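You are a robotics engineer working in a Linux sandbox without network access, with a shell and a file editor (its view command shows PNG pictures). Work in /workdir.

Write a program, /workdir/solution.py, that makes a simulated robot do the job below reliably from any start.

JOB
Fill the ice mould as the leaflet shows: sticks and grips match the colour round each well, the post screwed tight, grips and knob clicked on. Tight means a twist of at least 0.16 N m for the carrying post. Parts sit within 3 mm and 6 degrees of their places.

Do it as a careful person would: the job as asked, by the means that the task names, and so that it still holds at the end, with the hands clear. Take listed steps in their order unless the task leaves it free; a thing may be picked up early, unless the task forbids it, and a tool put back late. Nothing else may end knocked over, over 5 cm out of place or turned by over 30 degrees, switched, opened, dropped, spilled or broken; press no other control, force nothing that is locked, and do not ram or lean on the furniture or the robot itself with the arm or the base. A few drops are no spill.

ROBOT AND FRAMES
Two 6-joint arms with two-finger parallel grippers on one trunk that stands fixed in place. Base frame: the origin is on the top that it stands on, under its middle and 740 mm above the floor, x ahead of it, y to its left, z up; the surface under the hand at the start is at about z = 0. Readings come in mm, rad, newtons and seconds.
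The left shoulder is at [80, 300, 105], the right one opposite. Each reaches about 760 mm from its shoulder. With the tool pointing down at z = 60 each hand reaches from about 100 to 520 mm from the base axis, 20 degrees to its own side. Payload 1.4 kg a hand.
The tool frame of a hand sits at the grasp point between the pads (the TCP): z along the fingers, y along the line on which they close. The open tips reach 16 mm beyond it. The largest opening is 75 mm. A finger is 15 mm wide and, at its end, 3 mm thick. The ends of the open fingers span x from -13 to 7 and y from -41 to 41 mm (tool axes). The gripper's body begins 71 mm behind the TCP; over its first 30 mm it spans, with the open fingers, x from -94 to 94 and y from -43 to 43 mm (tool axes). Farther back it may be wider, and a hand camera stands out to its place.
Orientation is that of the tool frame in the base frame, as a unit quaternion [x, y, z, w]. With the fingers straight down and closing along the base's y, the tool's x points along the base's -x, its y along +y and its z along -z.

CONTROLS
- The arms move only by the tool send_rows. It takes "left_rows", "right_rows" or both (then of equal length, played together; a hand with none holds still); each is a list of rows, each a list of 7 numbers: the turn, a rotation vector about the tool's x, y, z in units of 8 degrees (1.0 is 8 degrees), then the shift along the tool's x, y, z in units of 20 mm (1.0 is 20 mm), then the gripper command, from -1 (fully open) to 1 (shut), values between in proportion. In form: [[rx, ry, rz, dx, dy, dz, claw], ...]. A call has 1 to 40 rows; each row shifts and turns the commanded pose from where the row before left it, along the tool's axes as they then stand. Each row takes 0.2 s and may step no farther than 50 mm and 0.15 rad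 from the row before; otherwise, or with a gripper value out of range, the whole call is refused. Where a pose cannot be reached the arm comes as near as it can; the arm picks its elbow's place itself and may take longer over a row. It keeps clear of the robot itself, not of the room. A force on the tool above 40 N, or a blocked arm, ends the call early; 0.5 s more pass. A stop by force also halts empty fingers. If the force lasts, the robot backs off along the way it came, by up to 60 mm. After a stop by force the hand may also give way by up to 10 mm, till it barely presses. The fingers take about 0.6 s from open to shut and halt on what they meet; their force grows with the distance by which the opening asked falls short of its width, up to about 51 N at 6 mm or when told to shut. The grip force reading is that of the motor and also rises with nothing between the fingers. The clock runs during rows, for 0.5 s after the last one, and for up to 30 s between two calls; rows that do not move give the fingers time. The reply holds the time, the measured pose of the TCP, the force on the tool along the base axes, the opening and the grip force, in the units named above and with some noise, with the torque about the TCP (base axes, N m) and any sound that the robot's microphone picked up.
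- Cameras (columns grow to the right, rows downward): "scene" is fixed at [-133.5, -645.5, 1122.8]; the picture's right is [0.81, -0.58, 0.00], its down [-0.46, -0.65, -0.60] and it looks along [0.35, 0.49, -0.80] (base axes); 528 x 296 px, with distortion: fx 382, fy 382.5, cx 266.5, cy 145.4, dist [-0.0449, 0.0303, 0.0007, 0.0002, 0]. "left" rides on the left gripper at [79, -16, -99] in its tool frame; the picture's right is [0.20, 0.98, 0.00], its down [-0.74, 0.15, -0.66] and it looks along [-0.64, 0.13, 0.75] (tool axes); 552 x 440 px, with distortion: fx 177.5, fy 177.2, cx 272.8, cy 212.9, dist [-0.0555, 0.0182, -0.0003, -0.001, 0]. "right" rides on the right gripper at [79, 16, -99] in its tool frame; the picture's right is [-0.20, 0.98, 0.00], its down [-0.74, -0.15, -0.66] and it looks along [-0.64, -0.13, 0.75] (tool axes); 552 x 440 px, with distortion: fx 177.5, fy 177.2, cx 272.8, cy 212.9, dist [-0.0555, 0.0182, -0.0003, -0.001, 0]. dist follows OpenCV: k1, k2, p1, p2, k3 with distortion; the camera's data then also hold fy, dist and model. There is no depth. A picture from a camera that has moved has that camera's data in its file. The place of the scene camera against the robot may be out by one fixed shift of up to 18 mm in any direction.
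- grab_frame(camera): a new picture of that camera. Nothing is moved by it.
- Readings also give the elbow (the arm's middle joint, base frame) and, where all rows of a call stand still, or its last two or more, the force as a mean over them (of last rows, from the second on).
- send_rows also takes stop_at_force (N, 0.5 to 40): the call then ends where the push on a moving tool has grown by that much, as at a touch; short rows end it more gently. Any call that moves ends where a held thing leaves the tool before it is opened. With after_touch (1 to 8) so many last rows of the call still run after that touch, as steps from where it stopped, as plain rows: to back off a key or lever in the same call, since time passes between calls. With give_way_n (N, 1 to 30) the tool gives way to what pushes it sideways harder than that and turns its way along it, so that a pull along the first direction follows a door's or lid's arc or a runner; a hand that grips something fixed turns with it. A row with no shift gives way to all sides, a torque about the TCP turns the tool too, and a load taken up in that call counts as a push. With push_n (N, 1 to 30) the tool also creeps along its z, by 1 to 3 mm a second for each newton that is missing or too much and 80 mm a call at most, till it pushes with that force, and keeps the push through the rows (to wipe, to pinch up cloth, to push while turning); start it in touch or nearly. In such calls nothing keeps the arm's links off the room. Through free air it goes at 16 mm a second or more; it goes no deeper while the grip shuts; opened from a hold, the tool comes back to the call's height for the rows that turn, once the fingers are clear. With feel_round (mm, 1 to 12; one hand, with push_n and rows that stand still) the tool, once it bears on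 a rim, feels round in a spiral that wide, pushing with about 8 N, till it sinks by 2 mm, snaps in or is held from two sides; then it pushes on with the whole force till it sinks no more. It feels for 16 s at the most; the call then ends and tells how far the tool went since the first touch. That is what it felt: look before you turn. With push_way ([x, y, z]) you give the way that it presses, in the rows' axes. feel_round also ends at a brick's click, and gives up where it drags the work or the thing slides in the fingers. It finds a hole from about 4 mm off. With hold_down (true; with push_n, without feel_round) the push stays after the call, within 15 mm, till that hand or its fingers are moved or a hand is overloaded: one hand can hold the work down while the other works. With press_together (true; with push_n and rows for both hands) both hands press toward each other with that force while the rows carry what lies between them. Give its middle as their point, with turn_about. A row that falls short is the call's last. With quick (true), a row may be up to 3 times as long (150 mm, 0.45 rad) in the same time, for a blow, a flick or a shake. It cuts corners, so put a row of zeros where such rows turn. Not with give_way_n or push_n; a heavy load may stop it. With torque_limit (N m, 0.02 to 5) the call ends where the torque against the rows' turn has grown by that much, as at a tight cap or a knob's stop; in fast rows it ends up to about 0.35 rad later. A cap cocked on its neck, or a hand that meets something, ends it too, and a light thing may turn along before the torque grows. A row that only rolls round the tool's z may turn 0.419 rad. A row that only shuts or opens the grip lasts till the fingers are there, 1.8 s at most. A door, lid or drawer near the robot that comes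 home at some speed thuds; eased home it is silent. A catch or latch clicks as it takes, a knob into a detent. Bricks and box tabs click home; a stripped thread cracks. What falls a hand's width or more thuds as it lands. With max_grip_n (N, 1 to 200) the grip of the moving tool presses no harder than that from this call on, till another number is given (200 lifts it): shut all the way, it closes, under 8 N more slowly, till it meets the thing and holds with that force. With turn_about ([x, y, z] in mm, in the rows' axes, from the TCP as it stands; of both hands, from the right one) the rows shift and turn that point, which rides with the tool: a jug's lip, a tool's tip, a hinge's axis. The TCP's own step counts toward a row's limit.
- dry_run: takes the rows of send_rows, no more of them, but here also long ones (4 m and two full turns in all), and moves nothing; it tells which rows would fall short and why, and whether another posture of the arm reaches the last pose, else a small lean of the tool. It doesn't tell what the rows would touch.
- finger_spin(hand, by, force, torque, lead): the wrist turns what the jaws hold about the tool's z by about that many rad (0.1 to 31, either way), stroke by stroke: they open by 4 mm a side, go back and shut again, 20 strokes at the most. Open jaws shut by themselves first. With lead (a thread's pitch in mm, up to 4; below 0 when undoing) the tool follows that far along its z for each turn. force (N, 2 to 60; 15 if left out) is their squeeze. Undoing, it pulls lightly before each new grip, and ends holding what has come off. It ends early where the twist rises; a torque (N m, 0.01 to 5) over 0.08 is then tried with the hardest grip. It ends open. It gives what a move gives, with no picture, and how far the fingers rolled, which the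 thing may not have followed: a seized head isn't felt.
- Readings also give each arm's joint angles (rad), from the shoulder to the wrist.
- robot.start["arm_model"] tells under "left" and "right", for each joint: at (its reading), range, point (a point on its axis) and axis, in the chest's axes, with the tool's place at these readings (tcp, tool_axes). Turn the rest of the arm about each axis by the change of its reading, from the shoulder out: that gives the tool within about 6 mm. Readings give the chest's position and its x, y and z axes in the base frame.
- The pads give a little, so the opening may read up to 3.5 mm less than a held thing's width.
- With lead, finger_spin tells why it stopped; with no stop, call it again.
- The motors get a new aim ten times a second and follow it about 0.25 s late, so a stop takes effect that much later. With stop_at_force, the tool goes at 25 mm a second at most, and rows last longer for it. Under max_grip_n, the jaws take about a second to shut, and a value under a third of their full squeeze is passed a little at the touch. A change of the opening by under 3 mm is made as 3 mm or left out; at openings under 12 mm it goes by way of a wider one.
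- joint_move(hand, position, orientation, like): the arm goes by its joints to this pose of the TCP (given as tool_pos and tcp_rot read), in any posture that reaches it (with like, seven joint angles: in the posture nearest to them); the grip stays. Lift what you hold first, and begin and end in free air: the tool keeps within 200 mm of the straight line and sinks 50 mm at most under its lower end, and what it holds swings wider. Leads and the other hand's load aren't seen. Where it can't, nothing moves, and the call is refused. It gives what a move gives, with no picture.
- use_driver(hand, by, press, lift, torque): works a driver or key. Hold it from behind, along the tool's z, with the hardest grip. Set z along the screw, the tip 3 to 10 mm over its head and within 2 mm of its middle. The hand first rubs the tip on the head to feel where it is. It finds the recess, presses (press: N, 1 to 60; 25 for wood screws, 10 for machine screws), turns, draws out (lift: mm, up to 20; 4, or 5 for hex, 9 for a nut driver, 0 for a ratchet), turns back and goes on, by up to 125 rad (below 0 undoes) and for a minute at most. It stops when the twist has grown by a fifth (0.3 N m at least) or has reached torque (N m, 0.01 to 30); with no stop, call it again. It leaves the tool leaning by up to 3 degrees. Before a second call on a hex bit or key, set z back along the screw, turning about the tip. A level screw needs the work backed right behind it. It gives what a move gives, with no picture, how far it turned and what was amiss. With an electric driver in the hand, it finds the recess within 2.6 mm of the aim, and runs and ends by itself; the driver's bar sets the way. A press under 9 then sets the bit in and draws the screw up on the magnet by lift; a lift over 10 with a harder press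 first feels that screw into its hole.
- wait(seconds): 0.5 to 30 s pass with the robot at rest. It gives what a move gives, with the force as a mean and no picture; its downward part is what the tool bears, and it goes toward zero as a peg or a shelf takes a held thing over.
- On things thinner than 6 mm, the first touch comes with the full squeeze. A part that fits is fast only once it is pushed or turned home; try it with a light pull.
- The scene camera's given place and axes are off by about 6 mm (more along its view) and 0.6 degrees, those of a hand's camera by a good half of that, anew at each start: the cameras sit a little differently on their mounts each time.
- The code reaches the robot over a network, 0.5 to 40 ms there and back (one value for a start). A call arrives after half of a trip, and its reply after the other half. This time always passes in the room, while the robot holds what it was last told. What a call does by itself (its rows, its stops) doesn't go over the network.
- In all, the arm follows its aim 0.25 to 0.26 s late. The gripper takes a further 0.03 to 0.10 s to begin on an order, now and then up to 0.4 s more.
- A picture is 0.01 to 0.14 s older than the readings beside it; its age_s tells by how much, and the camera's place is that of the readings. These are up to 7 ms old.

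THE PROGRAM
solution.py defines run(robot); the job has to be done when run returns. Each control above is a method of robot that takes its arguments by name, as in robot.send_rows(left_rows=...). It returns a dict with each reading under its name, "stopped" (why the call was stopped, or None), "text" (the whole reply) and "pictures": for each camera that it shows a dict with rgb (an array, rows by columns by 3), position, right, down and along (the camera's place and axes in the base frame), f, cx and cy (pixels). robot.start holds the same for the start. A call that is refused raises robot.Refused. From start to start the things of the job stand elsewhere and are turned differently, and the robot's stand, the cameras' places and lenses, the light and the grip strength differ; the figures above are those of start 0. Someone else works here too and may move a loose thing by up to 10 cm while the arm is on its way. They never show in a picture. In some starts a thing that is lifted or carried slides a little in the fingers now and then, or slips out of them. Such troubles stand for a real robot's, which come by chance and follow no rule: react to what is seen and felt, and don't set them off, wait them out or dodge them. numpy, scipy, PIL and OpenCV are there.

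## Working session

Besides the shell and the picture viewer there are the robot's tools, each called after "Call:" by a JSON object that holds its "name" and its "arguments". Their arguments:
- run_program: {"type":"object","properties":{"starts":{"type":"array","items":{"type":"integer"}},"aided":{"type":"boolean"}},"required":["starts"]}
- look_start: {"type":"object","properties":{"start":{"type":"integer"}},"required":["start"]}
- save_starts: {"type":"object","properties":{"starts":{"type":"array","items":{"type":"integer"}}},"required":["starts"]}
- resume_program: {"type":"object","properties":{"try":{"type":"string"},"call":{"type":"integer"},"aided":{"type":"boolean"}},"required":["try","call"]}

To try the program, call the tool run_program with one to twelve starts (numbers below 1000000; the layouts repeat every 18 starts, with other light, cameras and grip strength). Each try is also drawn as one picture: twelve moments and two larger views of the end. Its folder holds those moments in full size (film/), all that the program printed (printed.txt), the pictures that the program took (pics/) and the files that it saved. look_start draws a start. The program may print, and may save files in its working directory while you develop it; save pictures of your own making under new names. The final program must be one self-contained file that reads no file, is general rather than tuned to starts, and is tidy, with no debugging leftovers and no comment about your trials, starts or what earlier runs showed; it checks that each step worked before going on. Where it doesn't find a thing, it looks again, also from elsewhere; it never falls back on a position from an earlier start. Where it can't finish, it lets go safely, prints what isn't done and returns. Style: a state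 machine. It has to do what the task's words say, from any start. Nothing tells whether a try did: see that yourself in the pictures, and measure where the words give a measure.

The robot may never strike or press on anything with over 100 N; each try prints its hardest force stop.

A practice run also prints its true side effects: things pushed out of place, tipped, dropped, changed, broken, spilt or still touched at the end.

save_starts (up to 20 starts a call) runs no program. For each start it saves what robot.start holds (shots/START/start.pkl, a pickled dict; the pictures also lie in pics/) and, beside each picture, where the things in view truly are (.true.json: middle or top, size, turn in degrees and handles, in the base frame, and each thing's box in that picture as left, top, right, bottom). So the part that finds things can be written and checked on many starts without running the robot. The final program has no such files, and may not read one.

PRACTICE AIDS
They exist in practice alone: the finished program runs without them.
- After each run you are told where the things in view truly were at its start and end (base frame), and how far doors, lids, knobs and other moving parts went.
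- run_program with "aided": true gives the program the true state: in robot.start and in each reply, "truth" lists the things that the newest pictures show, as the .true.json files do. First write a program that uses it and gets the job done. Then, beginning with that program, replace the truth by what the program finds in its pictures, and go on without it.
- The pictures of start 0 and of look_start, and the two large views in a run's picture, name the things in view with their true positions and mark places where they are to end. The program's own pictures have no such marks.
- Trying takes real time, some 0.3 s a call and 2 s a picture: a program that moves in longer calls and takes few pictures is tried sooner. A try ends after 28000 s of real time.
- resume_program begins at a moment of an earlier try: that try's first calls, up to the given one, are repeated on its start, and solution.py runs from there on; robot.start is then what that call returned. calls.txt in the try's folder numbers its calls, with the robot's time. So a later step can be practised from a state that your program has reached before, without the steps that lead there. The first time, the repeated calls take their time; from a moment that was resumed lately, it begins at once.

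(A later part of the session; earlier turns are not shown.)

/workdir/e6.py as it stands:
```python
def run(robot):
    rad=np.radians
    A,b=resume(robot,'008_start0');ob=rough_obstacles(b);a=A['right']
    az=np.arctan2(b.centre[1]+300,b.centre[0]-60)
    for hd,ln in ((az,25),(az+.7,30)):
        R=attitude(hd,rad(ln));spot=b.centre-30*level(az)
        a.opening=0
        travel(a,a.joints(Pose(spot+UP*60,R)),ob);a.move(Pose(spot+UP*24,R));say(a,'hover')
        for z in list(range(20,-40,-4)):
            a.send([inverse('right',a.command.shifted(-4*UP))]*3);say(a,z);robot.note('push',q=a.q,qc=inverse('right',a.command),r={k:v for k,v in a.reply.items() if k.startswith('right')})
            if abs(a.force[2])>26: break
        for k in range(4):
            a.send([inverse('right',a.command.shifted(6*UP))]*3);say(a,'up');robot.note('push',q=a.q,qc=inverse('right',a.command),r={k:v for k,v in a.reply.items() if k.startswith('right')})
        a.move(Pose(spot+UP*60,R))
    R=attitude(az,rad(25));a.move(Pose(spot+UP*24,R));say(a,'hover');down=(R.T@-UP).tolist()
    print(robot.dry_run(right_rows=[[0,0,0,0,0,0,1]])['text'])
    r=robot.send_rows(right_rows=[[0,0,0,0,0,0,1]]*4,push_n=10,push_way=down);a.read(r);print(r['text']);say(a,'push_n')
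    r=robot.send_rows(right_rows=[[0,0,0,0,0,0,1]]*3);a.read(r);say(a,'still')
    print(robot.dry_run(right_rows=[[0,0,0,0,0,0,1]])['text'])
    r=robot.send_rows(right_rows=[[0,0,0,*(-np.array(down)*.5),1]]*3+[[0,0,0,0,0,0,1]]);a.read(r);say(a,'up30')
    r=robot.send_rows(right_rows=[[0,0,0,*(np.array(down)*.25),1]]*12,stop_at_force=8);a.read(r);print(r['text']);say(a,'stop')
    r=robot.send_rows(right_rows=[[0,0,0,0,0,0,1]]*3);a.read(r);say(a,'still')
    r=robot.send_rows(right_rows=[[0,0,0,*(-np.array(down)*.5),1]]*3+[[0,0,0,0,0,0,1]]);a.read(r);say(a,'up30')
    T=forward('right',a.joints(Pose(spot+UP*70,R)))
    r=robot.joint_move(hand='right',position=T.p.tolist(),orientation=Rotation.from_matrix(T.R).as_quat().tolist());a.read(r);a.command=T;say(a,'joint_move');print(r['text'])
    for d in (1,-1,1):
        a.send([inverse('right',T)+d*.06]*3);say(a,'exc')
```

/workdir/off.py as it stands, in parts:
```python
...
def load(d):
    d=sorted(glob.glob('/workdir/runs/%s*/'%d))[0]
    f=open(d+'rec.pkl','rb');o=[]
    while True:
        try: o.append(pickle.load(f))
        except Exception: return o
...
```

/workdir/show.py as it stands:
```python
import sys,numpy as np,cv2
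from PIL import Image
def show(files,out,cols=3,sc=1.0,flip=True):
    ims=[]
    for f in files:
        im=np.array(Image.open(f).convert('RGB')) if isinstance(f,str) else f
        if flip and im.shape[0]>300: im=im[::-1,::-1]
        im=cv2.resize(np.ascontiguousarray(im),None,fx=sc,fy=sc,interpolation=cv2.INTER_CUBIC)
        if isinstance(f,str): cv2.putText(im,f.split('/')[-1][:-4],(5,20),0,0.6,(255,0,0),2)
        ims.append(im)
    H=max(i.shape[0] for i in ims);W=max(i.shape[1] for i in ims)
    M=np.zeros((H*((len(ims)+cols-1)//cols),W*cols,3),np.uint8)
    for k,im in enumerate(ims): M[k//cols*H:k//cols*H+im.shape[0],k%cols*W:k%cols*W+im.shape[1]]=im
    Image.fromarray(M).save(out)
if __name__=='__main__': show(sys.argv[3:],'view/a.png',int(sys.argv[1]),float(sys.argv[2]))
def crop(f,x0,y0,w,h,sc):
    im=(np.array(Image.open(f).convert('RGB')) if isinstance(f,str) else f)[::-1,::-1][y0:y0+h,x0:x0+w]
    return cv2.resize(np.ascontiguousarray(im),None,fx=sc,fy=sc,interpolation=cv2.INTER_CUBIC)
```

View /workdir/start0/pics/000_scene.png

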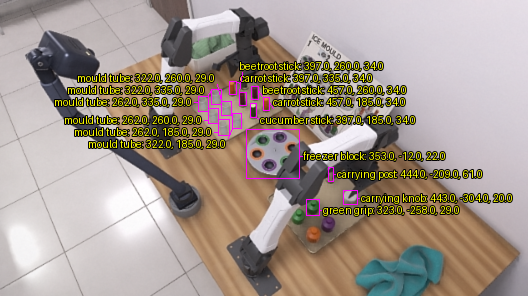

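```bash
cd /workdir && cat f1.py | head -60; python3 - <<'E'
import json,glob
for s in range(18):
    T={}
    for f in glob.glob(f'shots/{s}/pics/*.true.json'):
        for t in json.load(open(f))['things']: T[(t['name'],tuple(t['centre']))]=t
    names={}
    for (n,c),t in T.items(): names.setdefault(n,[]).append((int(c[0]),int(c[1])) if 'block' not in n else (int(c[0]),int(c[1]),t['yaw']))
    print(s,{k.replace('carrying ','').replace('mould ','').replace('freezer ',''):v for k,v in sorted(names.items())})
E
```

```text
from off import *
import json
def hand(gap,s):
    P=[]
    for sg in (1,-1):
        for z in np.linspace(16,-58,11):
            t=np.interp(z,[-58,-50,-12,16],[24,23,7,2.5]);xb=max(-5-(16-z)*.92,-75)
            for u in np.linspace(0,1,max(2,int((7-xb)/9)+1)):
                P.append([7+u*(xb-7),sg*(gap/2+t*(1-u)+2.5*u),z])
            P.append([7,sg*gap/2,z]);P.append([xb,sg*gap/2,z])
        for x in np.linspace(-80,7,9):
            for z in (-58,-68): P+=[[x,sg*(gap/2+24),z],[x,sg*gap/2,z],[x,sg*gap/4,z]]
    for x in np.linspace(-90,10,11):
        for y in np.linspace(-43,43,9):
            for z in (-71,-81,-91,-101):
                if z==-71 or x in(-90,10) or abs(y)==43: P.append([x,y,z])
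    for z in np.arange(-110,-200,-10):
        for a in np.arange(20)*np.pi/10: P.append([-44+33*np.cos(a),33*np.sin(a),z])
    for x in np.linspace(-10,90,11):
        for dy in (-9,9): P.append([x,-s*18*max(x,0)/95+dy,-112])
    for d in np.random.default_rng(0).normal(size=(40,3)): P.append(np.array([93,-s*18,-110])+19*unit(d))
    return np.array(P,float)
def clear(P,cyl):
    d=np.hypot(P[:,None,0]-cyl[:,0],P[:,None,1]-cyl[:,1])-cyl[:,2];h=P[:,None,2]-cyl[:,3]
    return np.where((d>0)&(h>0),np.hypot(d,h),np.maximum(d,h)).min()
if __name__=='__main__':
  for st in range(18):
    t=[t for t in json.load(open('shots/%d/pics/000_scene.true.json'%st))['things']+json.load(open('shots/%d/pics/000_left.true.json'%st))['things']+json.load(open('shots/%d/pics/000_right.true.json'%st))['things'] if 'block' in t['name']][0]
    c=np.array([*t['centre'][:2],0]);W=c+64*level(np.radians(t['yaw']+120)+np.arange(6)*np.pi/3)
    line='%2d %s '%(st,c[:2])
    for name,h,gap,z0,z1,ntop,nr in (('tubeL','left',42,50,85,55,17),('stickL','left',30,68,118,55,17),('stickR','right',30,68,118,55,17),('nubR','right',26,92,120,69,17)):
        H=hand(gap,SIDE[h]);o=[]
        for k,w in enumerate(W):
            cyl=np.array([[*c[:2],100,30],[*c[:2],10,110],[*c[:2],14,132.5],[*c[:2],6,144]]+[[*W[j,:2],nr,ntop] for j in range(6) if j!=k])
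            best=-99
            for lean in np.radians(np.arange(-25,50,5)):
                for hd in np.radians(np.arange(-180,180,7.5)):
                    R=attitude(hd,lean)
                    if min(joint_room(inverse(h,Pose(w+UP*z,R))) for z in (z1+8,z0))<.08: continue
                    best=max(best,clear(Pose(w+UP*z0,R)(H[H[:,2]<10]),cyl))
            o.append(int(best))
        line+=' %s %s'%(name,o)
    print(line)
0 {'beetroot stick': [(457, 260), (397, 260)], 'carrot stick': [(397, 335), (457, 185)], 'knob': [(443, -304)], 'post': [(444, -209)], 'cucumber stick': [(397, 185), (457, 335)], 'block': [(353, -12, -84.0)], 'green grip': [(323, -258)], 'tube': [(262, 335), (262, 260), (262, 185), (322, 335), (322, 260), (322, 185)]}
1 {'beetroot stick': [(357, 210), (297, 210)], 'carrot stick': [(297, 285), (357, 135)], 'knob': [(346, -382)], 'post': [(351, -287)], 'cucumber stick': [(297, 135), (357, 285)], 'block': [(288, -51, -96.0)], 'green grip': [(228, -331)], 'tube': [(162, 285), (162, 210), (162, 135), (222, 285), (222, 210), (222, 135)]}
2 {'beetroot stick': [(357, 110), (297, 110)], 'carrot stick': [(297, 185), (357, 35)], 'knob': [(342, -479)], 'post': [(345, -384)], 'cucumber stick': [(297, 35), (357, 185)], 'block': [(255, -143, -86.0)], 'green grip': [(224, -430)], 'tube': [(162, 185), (162, 110), (162, 35), (222, 185), (222, 110), (222, 35)]}
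3 {'beetroot stick': [(457, 260), (397, 260)], 'carrot stick': [(397, 335), (457, 185)], 'knob': [(429, -335)], 'post': [(438, -240)], 'cucumber stick': [(397, 185), (457, 335)], 'block': [(374, 10, -96.0)], 'green grip': [(314, -278)], 'tube': [(262, 335), (262, 260), (262, 185), (322, 335), (322, 260), (322, 185)]}
4 {'beetroot stick': [(455, 164), (395, 169)], 'carrot stick': [(401, 243), (449, 89)], 'knob': [(435, -432)], 'post': [(439, -337)], 'cucumber stick': [(389, 94), (461, 239)], 'block': [(371, -97, -92.0)], 'green grip': [(317, -382)], 'tube': [(266, 254), (261, 179), (255, 104), (326, 249), (320, 174), (314, 100)]}
5 {'beetroot stick': [(448, 279), (388, 283)], 'carrot stick': [(394, 358), (443, 204)], 'knob': [(420, -321)], 'post': [(423, -226)], 'cucumber stick': [(383, 208), (454, 353)], 'block': [(373, -7, -98.0)], 'green grip': [(301, -273)], 'tube': [(259, 368), (254, 293), (248, 219), (319, 364), (314, 289), (308, 214)]}
6 {'beetroot stick': [(457, 260), (397, 260)], 'carrot stick': [(397, 335), (457, 185)], 'knob': [(431, -291)], 'post': [(419, -197)], 'cucumber stick': [(397, 185), (457, 335)], 'block': [(352, 12, -87.0)], 'green grip': [(306, -262)], 'tube': [(262, 335), (262, 260), (262, 185), (322, 335), (322, 260), (322, 185)]}
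7 {'beetroot stick': [(455, 162), (395, 165)], 'carrot stick': [(398, 239), (451, 87)], 'knob': [(438, -387)], 'post': [(443, -292)], 'cucumber stick': [(391, 90), (458, 237)], 'block': [(356, -84, -86.0)], 'green grip': [(320, -336)], 'tube': [(264, 246), (260, 171), (256, 96), (323, 243), (320, 168), (316, 93)]}
8 {'beetroot stick': [(457, 110), (397, 110)], 'carrot stick': [(397, 185), (457, 35)], 'knob': [(448, -453)], 'post': [(442, -358)], 'cucumber stick': [(397, 35), (457, 185)], 'block': [(393, -128, -89.0)], 'green grip': [(325, -416)], 'tube': [(262, 185), (262, 110), (262, 35), (322, 185), (322, 110), (322, 35)]}
9 {'beetroot stick': [(399, 201), (339, 205)], 'carrot stick': [(344, 279), (394, 126)], 'knob': [(404, -363)], 'post': [(402, -268)], 'cucumber stick': [(334, 130), (404, 276)], 'block': [(305, -55, -90.0)], 'green grip': [(283, -321)], 'tube': [(209, 288), (200, 138), (269, 284), (264, 209)], 'orange grip': [(225, -398)], 'purple grip': [(221, -248)]}
10 {'beetroot stick': [(407, 260), (347, 260)], 'carrot stick': [(347, 335), (407, 185)], 'knob': [(400, -318)], 'post': [(389, -223)], 'cucumber stick': [(347, 185), (407, 335)], 'block': [(301, 11, -97.0)], 'green grip': [(276, -287)], 'tube': [(212, 335), (212, 260), (212, 185), (272, 335), (272, 260), (272, 185)]}
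11 {'beetroot stick': [(407, 210), (347, 210)], 'carrot stick': [(347, 285), (407, 135)], 'knob': [(393, -361)], 'post': [(391, -266)], 'cucumber stick': [(347, 135), (407, 285)], 'block': [(313, -59, -84.0)], 'green grip': [(272, -318)], 'tube': [(212, 285), (212, 210), (212, 135), (272, 285), (272, 210), (272, 135)]}
12 {'beetroot stick': [(405, 273), (346, 276)], 'carrot stick': [(349, 351), (402, 199)], 'knob': [(403, -320)], 'post': [(403, -225)], 'cucumber stick': [(342, 201), (409, 348)], 'block': [(293, 8, -86.0)], 'green grip': [(283, -275)], 'tube': [(214, 358), (211, 283), (274, 355), (271, 280), (267, 205)], 'orange grip': [(223, -350)]}
13 {'beetroot stick': [(407, 210), (347, 210)], 'carrot stick': [(347, 285), (407, 135)], 'knob': [(391, -354)], 'post': [(400, -259)], 'cucumber stick': [(347, 135), (407, 285)], 'block': [(295, -44, -95.0)], 'green grip': [(276, -297)], 'tube': [(212, 285), (212, 210), (212, 135), (272, 285), (272, 210), (272, 135)]}
14 {'beetroot stick': [(457, 110), (397, 110)], 'carrot stick': [(397, 185), (457, 35)], 'knob': [(417, -492)], 'post': [(429, -398)], 'cucumber stick': [(397, 35), (457, 185)], 'block': [(369, -148, -91.0)], 'green grip': [(303, -433)], 'tube': [(262, 185), (262, 110), (262, 35), (322, 185), (322, 110), (322, 35)]}
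15 {'beetroot stick': [(407, 310), (347, 310)], 'carrot stick': [(347, 385), (407, 235)], 'knob': [(394, -281)], 'post': [(389, -186)], 'cucumber stick': [(347, 235), (407, 385)], 'block': [(313, 45, -83.0)], 'green grip': [(272, -243)], 'tube': [(212, 385), (212, 310), (212, 235), (272, 385), (272, 310), (272, 235)]}
16 {'beetroot stick': [(454, 270), (394, 274)], 'carrot stick': [(399, 349), (449, 195)], 'knob': [(455, -309)], 'post': [(454, -214)], 'cucumber stick': [(389, 199), (459, 345)], 'block': [(384, 1, -102.0)], 'green grip': [(335, -265)], 'tube': [(265, 357), (260, 283), (255, 208), (324, 354), (320, 279), (315, 204)]}
17 {'beetroot stick': [(455, 259), (396, 268)], 'carrot stick': [(407, 342), (444, 185)], 'knob': [(418, -302)], 'post': [(408, -208)], 'cucumber stick': [(385, 194), (466, 333)], 'block': [(344, 3, -82.0)], 'green grip': [(294, -270)], 'tube': [(273, 362), (262, 288), (251, 213), (332, 353), (321, 279), (311, 205)]}
```

```bash
cd /workdir && cat e8.py | head -40; echo ------; cat e11.py; echo -----; cat runs/014_start0/log.txt | cut -c1-220 | tail -60
```

```text
def run(robot):
    A,b=resume(robot,'008_start0');P=world(robot,b);a=A['left']
    tube=min([p for p in P if p.kind=='tube'],key=lambda p:norm(p.foot-[322,185,0]));others=[p for p in P if p is not tube]
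    ob=obstacles(b,P)
    az=lambda p:np.arctan2(p[1]-300,p[0]-60)
    load=pick(robot,a,tube,attitude(0,rad(22)),others,ob,12)
    ob=obstacles(b,others)
    k=int(np.argmax([b.well(k)[1] for k in range(6)]));W=b.well(k);hd=az(W)
    travel(a,a.joints(upright(load,W+UP*25,hd)),ob,load_points(load));say(a,'over')
    load,G=sight(robot,a,b,load,[],'over');tell(robot,'tube',W)
    a.arrive(upright(load,G(W+UP*6),hd),load.foot)
    load,G=sight(robot,a,b,load,[],'near');tell(robot,'tube',W);print('well',W)
    checkpoint(robot,A,b,load=(load.foot,load.axis),G=(G.p,G.R),hd=hd,k=k)
    rel=lambda:G.inverse()(a.pose()(load.foot))-W
    for r,an in ((0,0),(1,0),(1,3.14),(1,1.57),(1,-1.57),(2,0),(2,3.14),(2,1.57),(2,-1.57),(3,.8),(3,3.9)):
        off=r*level(float(an));a.arrive(upright(load,G(W+off+UP*6),hd),load.foot);print('OFFSET',off,'at',rel())
        for z in (-4,-10,-16):
            a.follow([a.joints(upright(load,G(W+off+UP*z),hd))]*2,learn=False);print('  ',z,rel(),'F',a.force)
            if rel()[2]>z+5: break
        a.move(upright(load,G(W+off+UP*14),hd),learn=False)
    load,G=sight(robot,a,b,load,[],'end');tell(robot,'tube',W);tell(robot,'block')
------
def run(robot):
    A,b=resume(robot,'011_start0');d=robot.saved;a=A['left'];load=Part('tube',None,[18.1,.2,36.0],d['load'][1]+[-.008,0,.003]);hd=d['hd'];W=b.well(d['k']);G=Pose(*d['G'])
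    P=[p for p in world(robot,b) if p.foot[2]<10];blk=(*b.centre[:2],b.turn)
    a.lag={1:FRICTION.copy(),-1:FRICTION.copy()}
    a.jaws(0,max_grip_n=200)
    rel=lambda:G.inverse()(a.pose()(load.foot))-W
    a.arrive(upright(load,G(W+UP*5),hd),load.foot,1.3)
    a.follow([a.joints(upright(load,G(W+UP*z),hd)) for z in (-4,-13,-22)],learn=False);print(rel(),a.force)
    let_go(robot,a,44);shot(robot,a,'tube',block=blk);tell(robot,'tube',W)
    tube=Part('tube',None,W-20*UP)
    stick=min([p for p in P if p.kind=='stick'],key=lambda p:norm(p.foot-[397,185,0]));P.remove(stick);print(stick)
    load=pick(robot,a,stick,attitude(0,rad(22)),P,obstacles(b,P+[stick,tube]),200)
    load,G=bring(robot,a,b,load,W+30*UP,hd,[tube],obstacles(b,P+[tube]));tell(robot,'stick',W)
    for zs in ((26,17),(8,-1),(-8,-12)):
        a.follow([a.joints(upright(load,G(W+UP*z),hd)) for z in zs],learn=False);print(zs,rel(),a.force)
    shot(robot,a,'stickin',block=blk);tell(robot,'stick',W)
    let_go(robot,a,36);shot(robot,a,'stick',block=blk);tell(robot,'stick',W)
    stick=Part('stick','green',W-15*UP);M=[tube,stick];park(a,obstacles(b,P+M))
    a=A['right'];grip=[p for p in P if p.kind=='grip' and p.colour=='green'][0];P.remove(grip);P+=[Part('grip','green',[x,y,4]) for x,y in((259,-183),(259,-258),(259,-333),(319,-183),(319,-333))]
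    load=pick(robot,a,grip,attitude(.2,rad(26)),P,obstacles(b,P+M+[grip]),200)
    hd=np.arctan2(W[1]+300,W[0]-60)
    load,G=bring(robot,a,b,load,W+45*UP,hd,M,obstacles(b,P+M));tell(robot,'grip',W)
    checkpoint(robot,A,b,load=(load.foot,load.axis),G=(G.p,G.R),hd=hd,k=d['k'])
    for z in (41,33,25,17):
        a.follow([a.joints(upright(load,G(W+UP*z),hd))],learn=False);print(z,rel(),a.force)
        if rel()[2]>z+4: break
    shot(robot,a,'gripon',block=blk);tell(robot,'grip',W)
    q=a.at()
    for F in (4,8,12,16,20,25,30):
        a.follow([q],learn=False,wrench=np.r_[0,0,-F,0,0,0.]);print(F,rel(),a.force,a.reply.get('sound'))
    shot(robot,a,'pushed',block=blk);tell(robot,'grip',W)
    for F in (15,0,-4,-8):
        a.follow([q],learn=False,wrench=np.r_[0,0,-F,0,0,0.]);print(F,rel(),a.force)
    shot(robot,a,'pulled',block=blk);tell(robot,'grip',W);tell(robot,'tube',W)
-----
[ -0.12   0.32 -19.36] [1.9 0.8 7.2]
   TRUE mould tube [346.0, 52.0, 35.0] yaw -131.0 tilt 0 [10.0, 60.0] {}
green stick
hover fit [ 3.59  1.38 -0.89] 1.00 0.82
err [ 0.8   0.05 -0.55]
around fit [ 2.08  0.25 -0.12] 1.00 0.80
closed p [397.77 184.28  64.49] dq [ -8.39  17.01  19.59 -22.15 -15.95 -11.76] F [-1.3 -1.4  4.4] T [0.12 0.11 0.13] gap 20.0 51.1
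lift err [-1.17 -0.03 -0.94]
lifted p [396.6  184.26  98.55] dq [ -3.77 -33.15 -19.15  14.5   -4.08   0.64] F [ 0.8 -0.5 -5.2] T [-0.02 -0.13  0.01] gap 20.0 50.6
  in hand: foot [-1.08  0.12 -0.06] axis [ 38.23   7.54 999.24] shown 0.60 agreed 0.81 tool [22.79  0.17 57.2 ]
   TRUE cucumber stick [395.0, 186.0, 68.0] yaw -90.0 tilt 1 [38.0, 98.0] {}
  in hand: foot [-1.08  1.   -0.27] axis [ 17.94 -13.05 999.75] shown 0.61 agreed 0.86 tool [24.25  0.21 56.87]
  block err [-0.13  0.21  0.76] [-4.16  0.59 -0.97] 1.00
  in hand: foot [-0.34  0.4   0.18] axis [  9.88  -5.25 999.94] shown 0.62 agreed 0.78 tool [24.65  0.28 56.48]
  block err [0.15 1.01 0.16] [-0.54 -0.28  0.6 ] 0.99
miss [-1.61  1.    2.49]
  in hand: foot [ 0.13 -0.23 -0.01] axis [  3.66   1.55 999.99] shown 0.62 agreed 0.95 tool [24.43  0.2  56.6 ]
  block err [0.45 0.76 0.52] [-2.69 -0.4   0.72] 1.00
miss [-0.82 -0.49  2.95]
   TRUE cucumber stick [341.0, 54.0, 94.0] yaw -132.0 tilt 3 [64.0, 125.0] {}
(26, 17) [ 0.21 -0.29 17.12] [-0.4 -0.3  3.1]
(8, -1) [ 0.36 -1.   -0.62] [1.2 0.4 2.2]
(-8, -12) [  1.24  -1.69 -10.86] [0.7 0.7 3.7]
   TRUE cucumber stick [343.0, 53.0, 51.0] yaw -132.0 tilt 3 [20.0, 81.0] {}
   TRUE cucumber stick [345.0, 52.0, 44.0] yaw -132.0 tilt 0 [14.0, 74.0] {}
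hover fit [ 1.25 -1.84 -0.11] 0.86 0.73
err [-3.31 -0.05  1.68]
around fit [ 1.6   0.07 -0.12] 0.64 0.71
closed p [ 317.32 -261.08   58.4 ] dq [ -3.09  30.54  28.66 -43.79 -12.24 -10.18] F [-1.9  0.8 11.6] T [-0.18  0.24 -0.08] gap 16.2 51.1
lift err [-0.71  0.01 -0.31]
lifted p [ 316.61 -261.06   93.09] dq [  1.57 -15.47 -26.9   24.24  -0.19   1.52] F [ 1.2  0.5 -5.6] T [-0.02 -0.15 -0.04] gap 16.2 51.1
  in hand: foot [1.34 0.18 0.97] axis [-21.84  -5.83 999.74] shown 0.75 agreed 0.91 tool [20.86 -0.22 49.53]
   TRUE green grip [325.0, -259.0, 63.0] yaw -90.0 tilt 1 [38.0, 87.0] {}
  in hand: foot [ 0.11  0.11 -0.15] axis [   1.14    0.1  1000.  ] shown 0.73 agreed 0.84 tool [20.78 -0.23 49.74]
  block err [0.15 0.76 0.99] [-0.97  2.17 -0.32] 0.97
  in hand: foot [ 0.04 -0.13  0.04] axis [  -0.49    2.78 1000.  ] shown 0.73 agreed 0.78 tool [20.83 -0.35 49.67]
  block err [-0.07  0.65  1.01] [-0.93  1.17  0.06] 0.98
miss [-0.22  0.48 -1.21]
   TRUE green grip [345.0, 51.0, 99.0] yaw -51.0 tilt 2 [74.0, 124.0] {}
CHECKPOINT 89
41 [ 0.31  2.1  39.44] [5.8 8.1 2.9]
33 [ 0.14  1.65 31.22] [5.6 7.7 3. ]
25 [ 1.33  1.05 23.9 ] [6.9 7.5 2.9]
17 [ 2.36  3.04 21.42] [6.1 7.3 5.1]
   TRUE green grip [347.0, 53.0, 77.0] yaw -51.0 tilt 1 [52.0, 102.0] {}
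4 [ 2.06  2.66 21.04] [ 0.4 -0.3  2.7] None
8 [ 1.37  1.91 20.21] [3.3 2.9 7.9] None
12 [ 1.3   1.81 20.  ] [-2.1 -3.4  7.1] None
16 [ 0.53  1.67 18.78] [-3.5 -3.3 11.6] None
20 [-0.97  0.5  18.27] [-0.2 -1.1 13.1] None
   #51 send_rows: None ['heard: snap']
25 [-1.71 -0.46 16.3 ] [-2.4 -2.5 17.1] None
30 [-3.18 -2.34 12.8 ] [-2.3 -3.  19.9] None
   TRUE green grip [347.0, 53.0, 75.0] yaw -51.0 tilt 1 [50.0, 100.0] {}
15 [-0.19  1.36 17.51] [ 0.7  0.5 10.4]
0 [ 2.74  2.63 20.92] [ 0.5  0.  -3.2]
-4 [ 3.    3.05 25.69] [5.8 7.4 2.8]
-8 [ 3.2   3.3  26.05] [-5.3 -6.5 -5.4]
   TRUE green grip [347.0, 53.0, 80.0] yaw -51.0 tilt 0 [56.0, 105.0] {}
   TRUE mould tube [347.0, 53.0, 40.0] yaw -130.0 tilt 0 [15.0, 65.0] {}
```

```bash
cd /workdir && cat runs/015_start0/log.txt | cut -c1-200 | head -120; cat runs/008_start2/log.txt | cut -c1-200 | head -60
```

```text
headings -0.5499999999999987 2.100000000000003
  in hand: foot [ 0.11 -0.04 -1.38] axis [ -2.83  -7.52 999.97] shown 0.68 agreed 0.87 tool [35.18 -0.91 89.08]
  block err [-0.56 -0.68  1.05] [ 0.5   1.35 -0.36] 1.00
[ 0.44  0.82 16.7 ]
   TRUE carrying post [354.0, -14.0, 106.0] yaw 17.0 tilt 0 [49.0, 163.0] {}
down [-1.17 -0.95 11.77] [9.  6.2 5.7]
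0 0.44 [-0.04  0.35 12.19] twist -0.16 lag 0.001 F [7.9 4.3 3.5] T [-0.03, 0.15, 0.07]
0 0.88 [ 0.24  0.9  12.15] twist -0.07 lag 0.001 F [8.5 5.9 3.3] T [-0.06, 0.19, 0.07]
0 1.33 [ 2.47  0.79 11.11] twist 0.06 lag -0.002 F [6.8 5.2 2.2] T [-0.1, 0.17, 0.11]
0 1.77 [ 2.53  0.71 10.48] twist 0.02 lag -0.002 F [-5.1 -8.5 -5.2] T [0.15, -0.05, 0.06]
0 2.21 [2.   0.33 9.1 ] twist -0.08 lag -0.002 F [-5.4 -8.  -5. ] T [0.14, -0.01, 0.1]
0 2.65 [ 1.39 -0.67  8.32] twist 0.79 lag -0.006 F [ -6.1 -10.3  -6. ] T [0.18, 0.01, 0.09]
   TRUE carrying post [352.0, -11.0, 97.0] yaw -135.0 tilt 0 [40.0, 155.0] {}
   TRUE freezer block [353.0, -12.0, 22.0] yaw -84.0 tilt 0 [0.0, 44.0] {}
back [-1.35 -0.9   7.49]
regrip [0.06 0.63 7.19] 26.9
CHECKPOINT 61
1 3.09 [2.45 1.66 7.16] twist 0.00 lag -0.009 F [8.5 4.7 4.2] T [0.22, -0.03, 0.12]
1 3.53 [2.65 1.29 7.28] twist -0.02 lag -0.010 F [6.3 3.9 2.6] T [0.06, -0.01, 0.11]
1 3.98 [2.85 0.57 7.  ] twist 0.06 lag -0.008 F [6.1 5.  2.6] T [-0.4, 0.15, 0.07]
1 4.42 [ 1.66 -0.03  6.8 ] twist 0.18 lag -0.013 F [-4.3 -6.3  0.5] T [-0.21, 0.06, 0.11]
1 4.86 [ 1.63 -0.32  6.6 ] twist 0.29 lag -0.017 F [-6.8 -8.   0.7] T [0.08, -0.29, 0.07]
1 5.30 [ 0.07 -0.54  6.26] twist 0.37 lag -0.025 F [-5.3 -7.2 -0.6] T [-0.31, 0.33, 0.11]
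   TRUE carrying post [353.0, -12.0, 90.0] yaw 74.0 tilt 0 [33.0, 147.0] {}
   TRUE freezer block [353.0, -12.0, 22.0] yaw -84.0 tilt 0 [0.0, 44.0] {}
back [-1.02 -0.34  5.95]
regrip [-0.11  0.42  6.21] 27.0
2 5.74 [2.12 1.38 5.99] twist -0.20 lag 0.000 F [7.8 3.6 4.6] T [0.13, 0.13, 0.13]
2 6.18 [2.27 0.68 6.12] twist -0.05 lag -0.004 F [7.5 4.5 4.5] T [0.01, 0.1, 0.13]
2 6.63 [2.23 0.15 6.15] twist 0.16 lag -0.014 F [7.  6.8 4.3] T [-0.23, 0.08, 0.09]
2 7.07 [ 1.01 -0.11  5.98] twist 0.05 lag -0.012 F [-3.3 -5.4  0.3] T [-0.23, 0.08, 0.12]
2 7.51 [0.26 0.23 5.76] twist 0.18 lag -0.017 F [-4.9 -7.3  0. ] T [-0.23, 0.19, 0.14]
2 7.95 [-0.22 -0.1   5.53] twist -0.03 lag -0.014 F [-5.4 -8.   0.9] T [-0.26, 0.11, 0.1]
   TRUE carrying post [353.0, -12.0, 89.0] yaw -77.0 tilt 0 [32.0, 146.0] {}
   TRUE freezer block [353.0, -12.0, 22.0] yaw -84.0 tilt 0 [0.0, 44.0] {}
back [ 0.11 -1.94  4.7 ]
regrip [ 1.29 -0.74  5.28] 26.9
3 8.39 [ 2.24 -0.26  5.47] twist 0.07 lag -0.008 F [7.7 5.6 5.2] T [0.03, -0.05, 0.13]
3 8.83 [ 1.69 -0.96  5.22] twist 0.16 lag -0.012 F [6.5 5.3 5.1] T [-0.18, 0.0, 0.12]
3 9.28 [ 0.67 -1.22  5.17] twist 0.08 lag -0.007 F [6.  5.  4.3] T [-0.16, 0.06, 0.11]
3 9.72 [-0.64 -0.79  5.17] twist 0.11 lag -0.011 F [-5.8 -6.5  0.6] T [-0.13, 0.11, 0.17]
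3 10.16 [-1.51 -0.22  4.91] twist -0.09 lag -0.014 F [-5.7 -7.5  0.6] T [-0.05, 0.01, 0.11]
3 10.60 [-2.1   0.78  4.61] twist -0.38 lag -0.013 F [-5.2 -8.1  0.5] T [-0.09, 0.18, 0.09]
   TRUE carrying post [353.0, -12.0, 89.0] yaw 133.0 tilt 0 [32.0, 146.0] {}
   TRUE freezer block [353.0, -12.0, 22.0] yaw -84.0 tilt 0 [0.0, 44.0] {}
back [1.39 0.32 5.33]
regrip [1.01 0.38 5.29] 26.9
4 11.04 [1.99 0.86 5.34] twist -0.01 lag -0.008 F [6.8 3.6 3.9] T [0.08, 0.01, 0.1]
4 11.48 [ 2.38 -0.14  5.39] twist 0.07 lag -0.008 F [7.1 5.8 4.1] T [0.02, -0.06, 0.15]
4 11.93 [ 2.16 -0.55  5.47] twist 0.16 lag -0.014 F [5.5 4.7 3.6] T [-0.06, -0.17, 0.14]
4 12.37 [ 0.78 -0.69  5.18] twist 0.11 lag -0.017 F [-4.7 -6.9 -0.1] T [-0.29, 0.08, 0.15]
4 12.81 [-0.26 -0.33  4.92] twist -0.30 lag -0.014 F [-5.4 -7.3  0.1] T [-0.1, 0.02, 0.14]
4 13.25 [-0.97 -0.53  4.51] twist -0.21 lag -0.019 F [-4.7 -7.7  0.2] T [-0.27, 0.29, 0.12]
   TRUE carrying post [353.0, -12.0, 88.0] yaw -17.0 tilt 0 [31.0, 145.0] {}
   TRUE freezer block [353.0, -12.0, 22.0] yaw -84.0 tilt 0 [0.0, 44.0] {}
back [ 0.42 -0.96  5.08]
regrip [ 1.48 -0.24  5.3 ] 26.9
5 13.69 [2.43 0.22 5.26] twist 0.09 lag -0.008 F [7.1 3.7 4.3] T [0.21, -0.04, 0.11]
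5 14.13 [ 1.66 -0.31  5.12] twist 0.16 lag -0.013 F [5.9 4.1 3.3] T [0.05, -0.09, 0.15]
5 14.58 [ 1.69 -1.39  5.13] twist 0.17 lag -0.012 F [6.2 6.3 5.8] T [-0.37, 0.15, 0.13]
5 15.02 [ 0.76 -1.68  5.01] twist 0.13 lag -0.015 F [-5.9 -5.7  0.4] T [-0.22, -0.01, 0.15]
5 15.46 [-0.55 -0.24  4.86] twist 0.23 lag -0.021 F [-5.4 -6.9  0.9] T [-0.37, 0.23, 0.12]
5 15.90 [-1.82  0.64  4.52] twist -0.03 lag -0.023 F [-5.2 -7.9  0.3] T [-0.11, 0.34, 0.15]
   TRUE carrying post [353.0, -12.0, 88.0] yaw -169.0 tilt 0 [30.0, 145.0] {}
   TRUE freezer block [353.0, -12.0, 22.0] yaw -84.0 tilt 0 [0.0, 44.0] {}
back [ 0.72 -0.31  6.01]
regrip [ 0.85 -0.22  6.1 ] 26.9
6 16.34 [2.27 0.36 5.95] twist 0.49 lag -0.011 F [8.2 5.6 4.2] T [0.0, 0.03, 0.11]
6 16.78 [ 2.16 -0.25  5.86] twist 0.21 lag -0.008 F [6.5 5.9 5. ] T [0.05, -0.14, 0.16]
6 17.23 [ 1.93 -0.96  5.92] twist 0.17 lag -0.012 F [5.  6.  5.3] T [-0.14, -0.16, 0.17]
6 17.67 [ 1.6  -1.39  5.48] twist 0.04 lag -0.015 F [-5.3 -7.3 -0.1] T [-0.13, -0.14, 0.15]
6 18.11 [ 1.06 -0.74  5.52] twist 0.24 lag -0.026 F [-4.2 -6.4  0.4] T [-0.33, 0.11, 0.11]
6 18.55 [-0.16 -0.6   5.37] twist -0.33 lag -0.022 F [-5.5 -7.8  0. ] T [-0.18, 0.08, 0.11]
   TRUE carrying post [353.0, -12.0, 87.0] yaw 41.0 tilt 0 [30.0, 144.0] {}
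   TRUE freezer block [353.0, -12.0, 22.0] yaw -84.0 tilt 0 [0.0, 44.0] {}
back [ 0.25 -0.95  4.32]
regrip [0.94 0.71 5.44] 26.8
7 18.99 [2.53 1.32 5.27] twist 0.16 lag -0.012 F [8.2 4.5 3.7] T [0.13, -0.07, 0.15]
7 19.43 [2.46 0.13 5.36] twist 0.32 lag -0.015 F [6.5 5.6 4.4] T [0.06, -0.2, 0.2]
7 19.88 [ 2.55 -0.62  5.25] twist 0.16 lag -0.014 F [6.1 5.9 3.9] T [-0.09, -0.19, 0.16]
7 20.32 [ 1.98 -0.66  5.12] twist -0.00 lag -0.013 F [-5.3 -7.3  0. ] T [0.02, -0.21, 0.17]
7 20.76 [ 1.43 -1.1   4.88] twist 0.12 lag -0.018 F [-5.7 -6.4 -0.5] T [-0.32, 0.2, 0.16]
7 21.20 [ 0.29 -1.11  4.81] twist -0.61 lag -0.015 F [-6.4 -8.4 -0.1] T [-0.06, -0.05, 0.14]
   TRUE carrying post [353.0, -12.0, 86.0] yaw -110.0 tilt 0 [29.0, 143.0] {}
   TRUE freezer block [353.0, -12.0, 22.0] yaw -84.0 tilt 0 [0.0, 44.0] {}
back [ 0.97 -0.8   4.67]
regrip [ 1.29 -0.71  4.59] 26.9
over [-2.91  1.34  4.15] twist 0.07 lag -0.020 F [-4.4 -7.8 -0.1] T [-0.19, 0.4, 0.11]
over [-1.84  1.91  4.27] twist -0.12 lag -0.017 F [-6.1 -8.4  0.1] T [0.03, 0.37, 0.1]
   TRUE carrying post [353.0, -12.0, 86.0] yaw 75.0 tilt 0 [29.0, 143.0] {}
   TRUE freezer block [353.0, -12.0, 22.0] yaw -84.0 tilt 0 [0.0, 44.0] {}
Traceback (most recent call last):
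  File "solution.py", line 1047, in run
    try: _run(rec)
         ~~~~^^^^^
  File "solution.py", line 1024, in run
    a.follow([a.at()],learn=False);let_go(robot,a,44)
                                   ~~~~~~^^^^^^^^^^^^
  File "solution.py", line 992, in let_go
    a.weight=0;a.jaws(opening);a.move(a.pose().shifted(UP*35),learn=False)
                               ~~~~~~^^^^^^^^^^^^^^^^^^^^^^^^^^^^^^^^^^^^^
  File "solution.py", line 710, in move
    self.follow(self.paced([q for a, b in zip(poses, poses[1:]) for q in self.line(a, b)], speed), **options)
                                                                         ~~~~~~~~~^^^^^^
  File "solution.py", line 692, in line
    raise Trouble("a pose is out of the %s arm's reach" % self.side)
<run_path>.Trouble: a pose is out of the right arm's reach
search 0.6041431 [ 260. -170.   30.] 0.9944444444444445
221 candidates
LOST
search 0.8032243 [ 312. -194.   30.] 0.8591549295774648
  pred err [  6.18 -10.57  -4.54] [0.43 0.08 0.49] 0.86
LOST
search 0.8378959 [ 314. -196.   30.] 0.8920454545454546
  pred err [ 0.39 -0.84 -2.42] [-0.12 -0.29  0.04] 0.89
  pred err [ 0.   -0.52  1.94] [0.29 0.09 0.08] 0.99
  pred err [ 0.84 -0.43 -0.18] [-0.06  0.03 -0.06] 0.96
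  pred err [ 1.67  1.67 -1.26] [-0.08  0.04  0.07] 0.97
  pred err [ 0.31  0.53 -0.21] [-0.16  0.02  0.05] 0.96
  pred err [-1.66  0.43  1.47] [ 0.02  0.02 -0.13] 0.93
left off [  0.    15.79   7.52  20.92  33.83 -13.57] back [3.21 0.87 0.31 0.81 2.88 1.22] base [  3.47 -18.69   0.  ] [ 59.94 299.99   3.18] misfit [1.57 0.34 1.38 0.8  0.41 0.75] block [ 312.34 -196.
search 0.75307256 [ 322. -190.   30.] 1.0
379 candidates
  pred err [-1.37  1.54 -1.83] [-0.14 -0.06  0.  ] 1.00
  pred err [-1.36 -1.07  0.24] [ 0.03  0.28 -0.03] 1.00
  pred err [-0.19 -0.06 -0.41] [ 0.19 -0.17  0.04] 1.00
  pred err [0.66 0.46 0.35] [0.06 0.08 0.  ] 1.00
  pred err [-0.55  0.35 -0.56] [-0.1  -0.32 -0.09] 1.00
  pred err [-0.51 -0.27 -0.77] [ 0.09 -0.05 -0.06] 1.00
  pred err [ 0.15 -0.46  0.83] [-0.09  0.2   0.09] 1.00
right off [  0.     0.15  -2.08 -30.37  25.38   2.04] back [3.26 0.94 0.3  1.2  2.13 1.93] base [-5.39 -3.64  0.  ] [  59.99 -299.99    2.2 ] misfit [0.53 0.54 0.65 0.83 1.09 0.42] block [ 323.5  -203
link [15.99  0.12 -1.51 29.94 -0.12  1.51]
block [ 320.38 -194.34   30.  ] 37.44744973667009 [([315.0, -201.0, 22.0], 36.0)]
left [290.38  45.66 165.  ] 12 [-0.52  0.32 -1.48]
left [220.38  45.66 150.  ] 0 [-1.84  1.39 -2.29]
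left [360.38  45.66 170.  ] 22 [ 3.17 -2.97  0.81]
left [260.38 105.66 150.  ] 5 [ 0.01 -0.6   1.4 ]
right [ 290.38 -434.34  165.  ] 12 [-0.39  0.68 -0.72]
right [ 220.38 -434.34  150.  ] 0 [-1.53  0.83 -1.96]
right [ 360.38 -434.34  170.  ] 22 [ 1.34 -1.47  1.69]
right [ 260.38 -494.34  150.  ] 5 [ 0.59 -1.64  0.74]
```

```bash
cd /workdir && grep -h "joint_move" e*.py | head -3; python3 - <<'E'
from off import *
R=load('014_start0')
for n,k,r in R:
    if n=='send_rows' and r.get('heard'): print(r.keys()); print(repr(r['heard'])); print(r['text'])
import glob
for d in sorted(glob.glob('runs/*/rec.pkl')):
    try: R=load(d.split('/')[1])
    except Exception as e: continue
    S=set()
    for n,k,r in R:
        if n in('send_rows','joint_move','dry_run'):
            if r.get('stopped'): S.add('STOP '+str(r['stopped'])[:200])
            for l in r['text'].split('\n'):
                if l and not l.startswith(('left_','right_','chest','time','taken')): S.add(l[:260])
    print(d,list(S)[:4])
E
```

```text
    r=robot.joint_move(hand='right',position=T.p.tolist(),orientation=Rotation.from_matrix(T.R).as_quat().tolist());a.read(r);a.command=T;say(a,'joint_move');print(r['text'])
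dict_keys(['stopped', 'text', 'time', 'left_tool_pos', 'left_tcp_rot', 'left_contact_force', 'left_torque', 'left_finger_gap', 'left_finger_force', 'left_joint angles', 'left_elbow', 'right_tool_pos', 'right_tcp_rot', 'right_contact_force', 'right_torque', 'right_finger_gap', 'right_finger_force', 'right_joint angles', 'right_elbow', "right joints allow a turn about the tool's z of", 'chest position', 'chest axes', 'heard', 'truth', 'pictures'])
'snap'
time: 145.5
left_tool_pos: [320.0, 323.0, 199.0]
left_tcp_rot: [-0.014, 0.975, 0.01, 0.221]
left_contact_force: [4.3, -0.9, 1.8]
left_torque: [0.09, -0.12, 0.12]
left_finger_gap: 36.0
left_finger_force: 0.2
left_joint angles: [-0.086, -0.246, 0.0, 1.761, 1.18, 1.56, -0.052]
left_elbow: [16.0, 295.9, 361.0]
right_tool_pos: [343.3, 60.3, 103.4]
right_tcp_rot: [-0.445, 0.865, 0.095, 0.21]
right_contact_force: [-2.4, -2.5, 17.1]
right_torque: [0.23, 0.01, 0.06]
right_finger_gap: 16.2
right_finger_force: 50.9
right_joint angles: [0.909, 0.463, 0.0, 1.361, 0.853, 1.573, -0.044]
right_elbow: [145.1, -191.0, 341.1]
right joints allow a turn about the tool's z of: [2.094, -2.094]
chest position: [0.1, -0.0, 105.0]
chest axes: [[1.0, 0.0, 0.0002], [0.0, 1.0, 0.0], [-0.0002, 0.0, 1.0]]
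heard: snap
runs/007_start4/rec.pkl ["right joints allow a turn about the tool's z of: [2.443, -1.745]", "left joints allow a turn about the tool's z of: [1.92, -2.269]", "left joints allow a turn about the tool's z of: [1.571, -2.618]", "left joints allow a turn about the tool's z of: [2.269, -1.745]"]
runs/007_start9/rec.pkl ["right joints allow a turn about the tool's z of: [2.443, -1.745]", "left joints allow a turn about the tool's z of: [1.92, -2.269]", "left joints allow a turn about the tool's z of: [1.571, -2.618]", "left joints allow a turn about the tool's z of: [2.269, -1.745]"]
runs/008_start0/rec.pkl ["right joints allow a turn about the tool's z of: [0.873, -3.316]", "left joints allow a turn about the tool's z of: [1.92, -2.269]", "left joints allow a turn about the tool's z of: [1.047, -3.142]", "left joints allow a turn about the tool's z of: [2.443, -1.745]"]
runs/008_start16/rec.pkl ["right joints allow a turn about the tool's z of: [0.873, -3.316]", "left joints allow a turn about the tool's z of: [1.92, -2.269]", "left joints allow a turn about the tool's z of: [1.047, -3.142]", "right joints allow a turn about the tool's z of: [1.396, -0.349]"]
runs/008_start2/rec.pkl ["left joints allow a turn about the tool's z of: [1.396, -2.793]", "right joints allow a turn about the tool's z of: [0.524, -3.665]", "left joints allow a turn about the tool's z of: [2.443, -1.745]", "right joints allow a turn about the tool's z of: [2.094, -2.094]"]
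runs/008_start8/rec.pkl ["right joints allow a turn about the tool's z of: [0.873, -3.316]", "left joints allow a turn about the tool's z of: [0.175, -1.222]", "right joints allow a turn about the tool's z of: [1.047, -3.142]", "right joints allow a turn about the tool's z of: [3.316, -0.873]"]
runs/009_start0/rec.pkl ["right joints allow a turn about the tool's z of: [2.094, -2.094]", "right joints allow a turn about the tool's z of: [2.269, -1.92]", "stopped in row 7 (right hand): the force on the tool changed by as much as was asked; the commanded pose now lies on the row's line, as far along as the tool got", "right joints allow a turn about the tool's z of: [2.967, -1.222]"]
runs/010_start0/rec.pkl ["right joints allow a turn about the tool's z of: [2.094, -2.094]", "right joints allow a turn about the tool's z of: [2.443, -1.745]", "right joints allow a turn about the tool's z of: [1.745, -2.443]", "right joints allow a turn about the tool's z of: [2.269, -1.92]"]
runs/011_start0/rec.pkl ["left joints allow a turn about the tool's z of: [2.094, -2.094]", "left joints allow a turn about the tool's z of: [2.618, -1.571]"]
runs/012_start0/rec.pkl ["left joints allow a turn about the tool's z of: [1.92, -2.269]", "left joints allow a turn about the tool's z of: [2.094, -2.094]", "left joints allow a turn about the tool's z of: [2.443, -1.745]", "left joints allow a turn about the tool's z of: [2.618, -1.571]"]
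runs/013_start0/rec.pkl ["left joints allow a turn about the tool's z of: [2.094, -2.094]"]
runs/014_start0/rec.pkl ["right joints allow a turn about the tool's z of: [2.094, -2.094]", "left joints allow a turn about the tool's z of: [2.094, -2.269]", "left joints allow a turn about the tool's z of: [2.094, -2.094]", 'heard: snap']
runs/015_start0/rec.pkl ["right joints allow a turn about the tool's z of: [2.094, -2.094]", "right joints allow a turn about the tool's z of: [0.349, 0.0]", "right joints allow a turn about the tool's z of: [2.618, -1.571]", "right joints allow a turn about the tool's z of: [1.047, -2.967]"]
```

```bash
cd /workdir && python3 - <<'E'
from off import *
import collections
C=collections.Counter()
for d in sorted(glob.glob('runs/*/rec.pkl')):
    R=load(d.split('/')[1])
    for n,k,r in R:
        if n in('send_rows','joint_move','dry_run'):
            ex=[l[:330] for l in r['text'].split('\n') if l and not l.startswith(('left_','right_','chest','time','taken')) and 'joints allow' not in l]
            if ex or r.get('stopped'): print(d[5:15],n,repr(r.get('stopped'))[:100],ex)
E
cp -r src src_v0; ls runs/015_start0 runs/015_start0/pics | head -30; du -sh runs; df -h /workdir | tail -1
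```

```text
009_start0 dry_run None ['every row is in reach']
009_start0 dry_run None ['every row is in reach']
009_start0 send_rows "stopped in row 7 (right hand): the force on the tool changed by as much as was asked; the commanded ["stopped in row 7 (right hand): the force on the tool changed by as much as was asked; the commanded pose now lies on the row's line, as far along as the tool got"]
014_start0 send_rows None ['heard: snap']
runs/015_start0:
calls.txt
film
film.png
log.txt
pics
printed.txt
rec.pkl
solution.py

runs/015_start0/pics:
063_right.json
063_right.png
065_right.json
065_right.png
077_right.json
077_right.png
089_right.json
089_right.png
102_right.json
102_right.png
114_right.json
114_right.png
126_right.json
126_right.png
138_right.json
138_right.png
149_right.json
149_right.png
161_right.json
435M	runs
/dev/vda        252G  1.9G   80G   3% /
```

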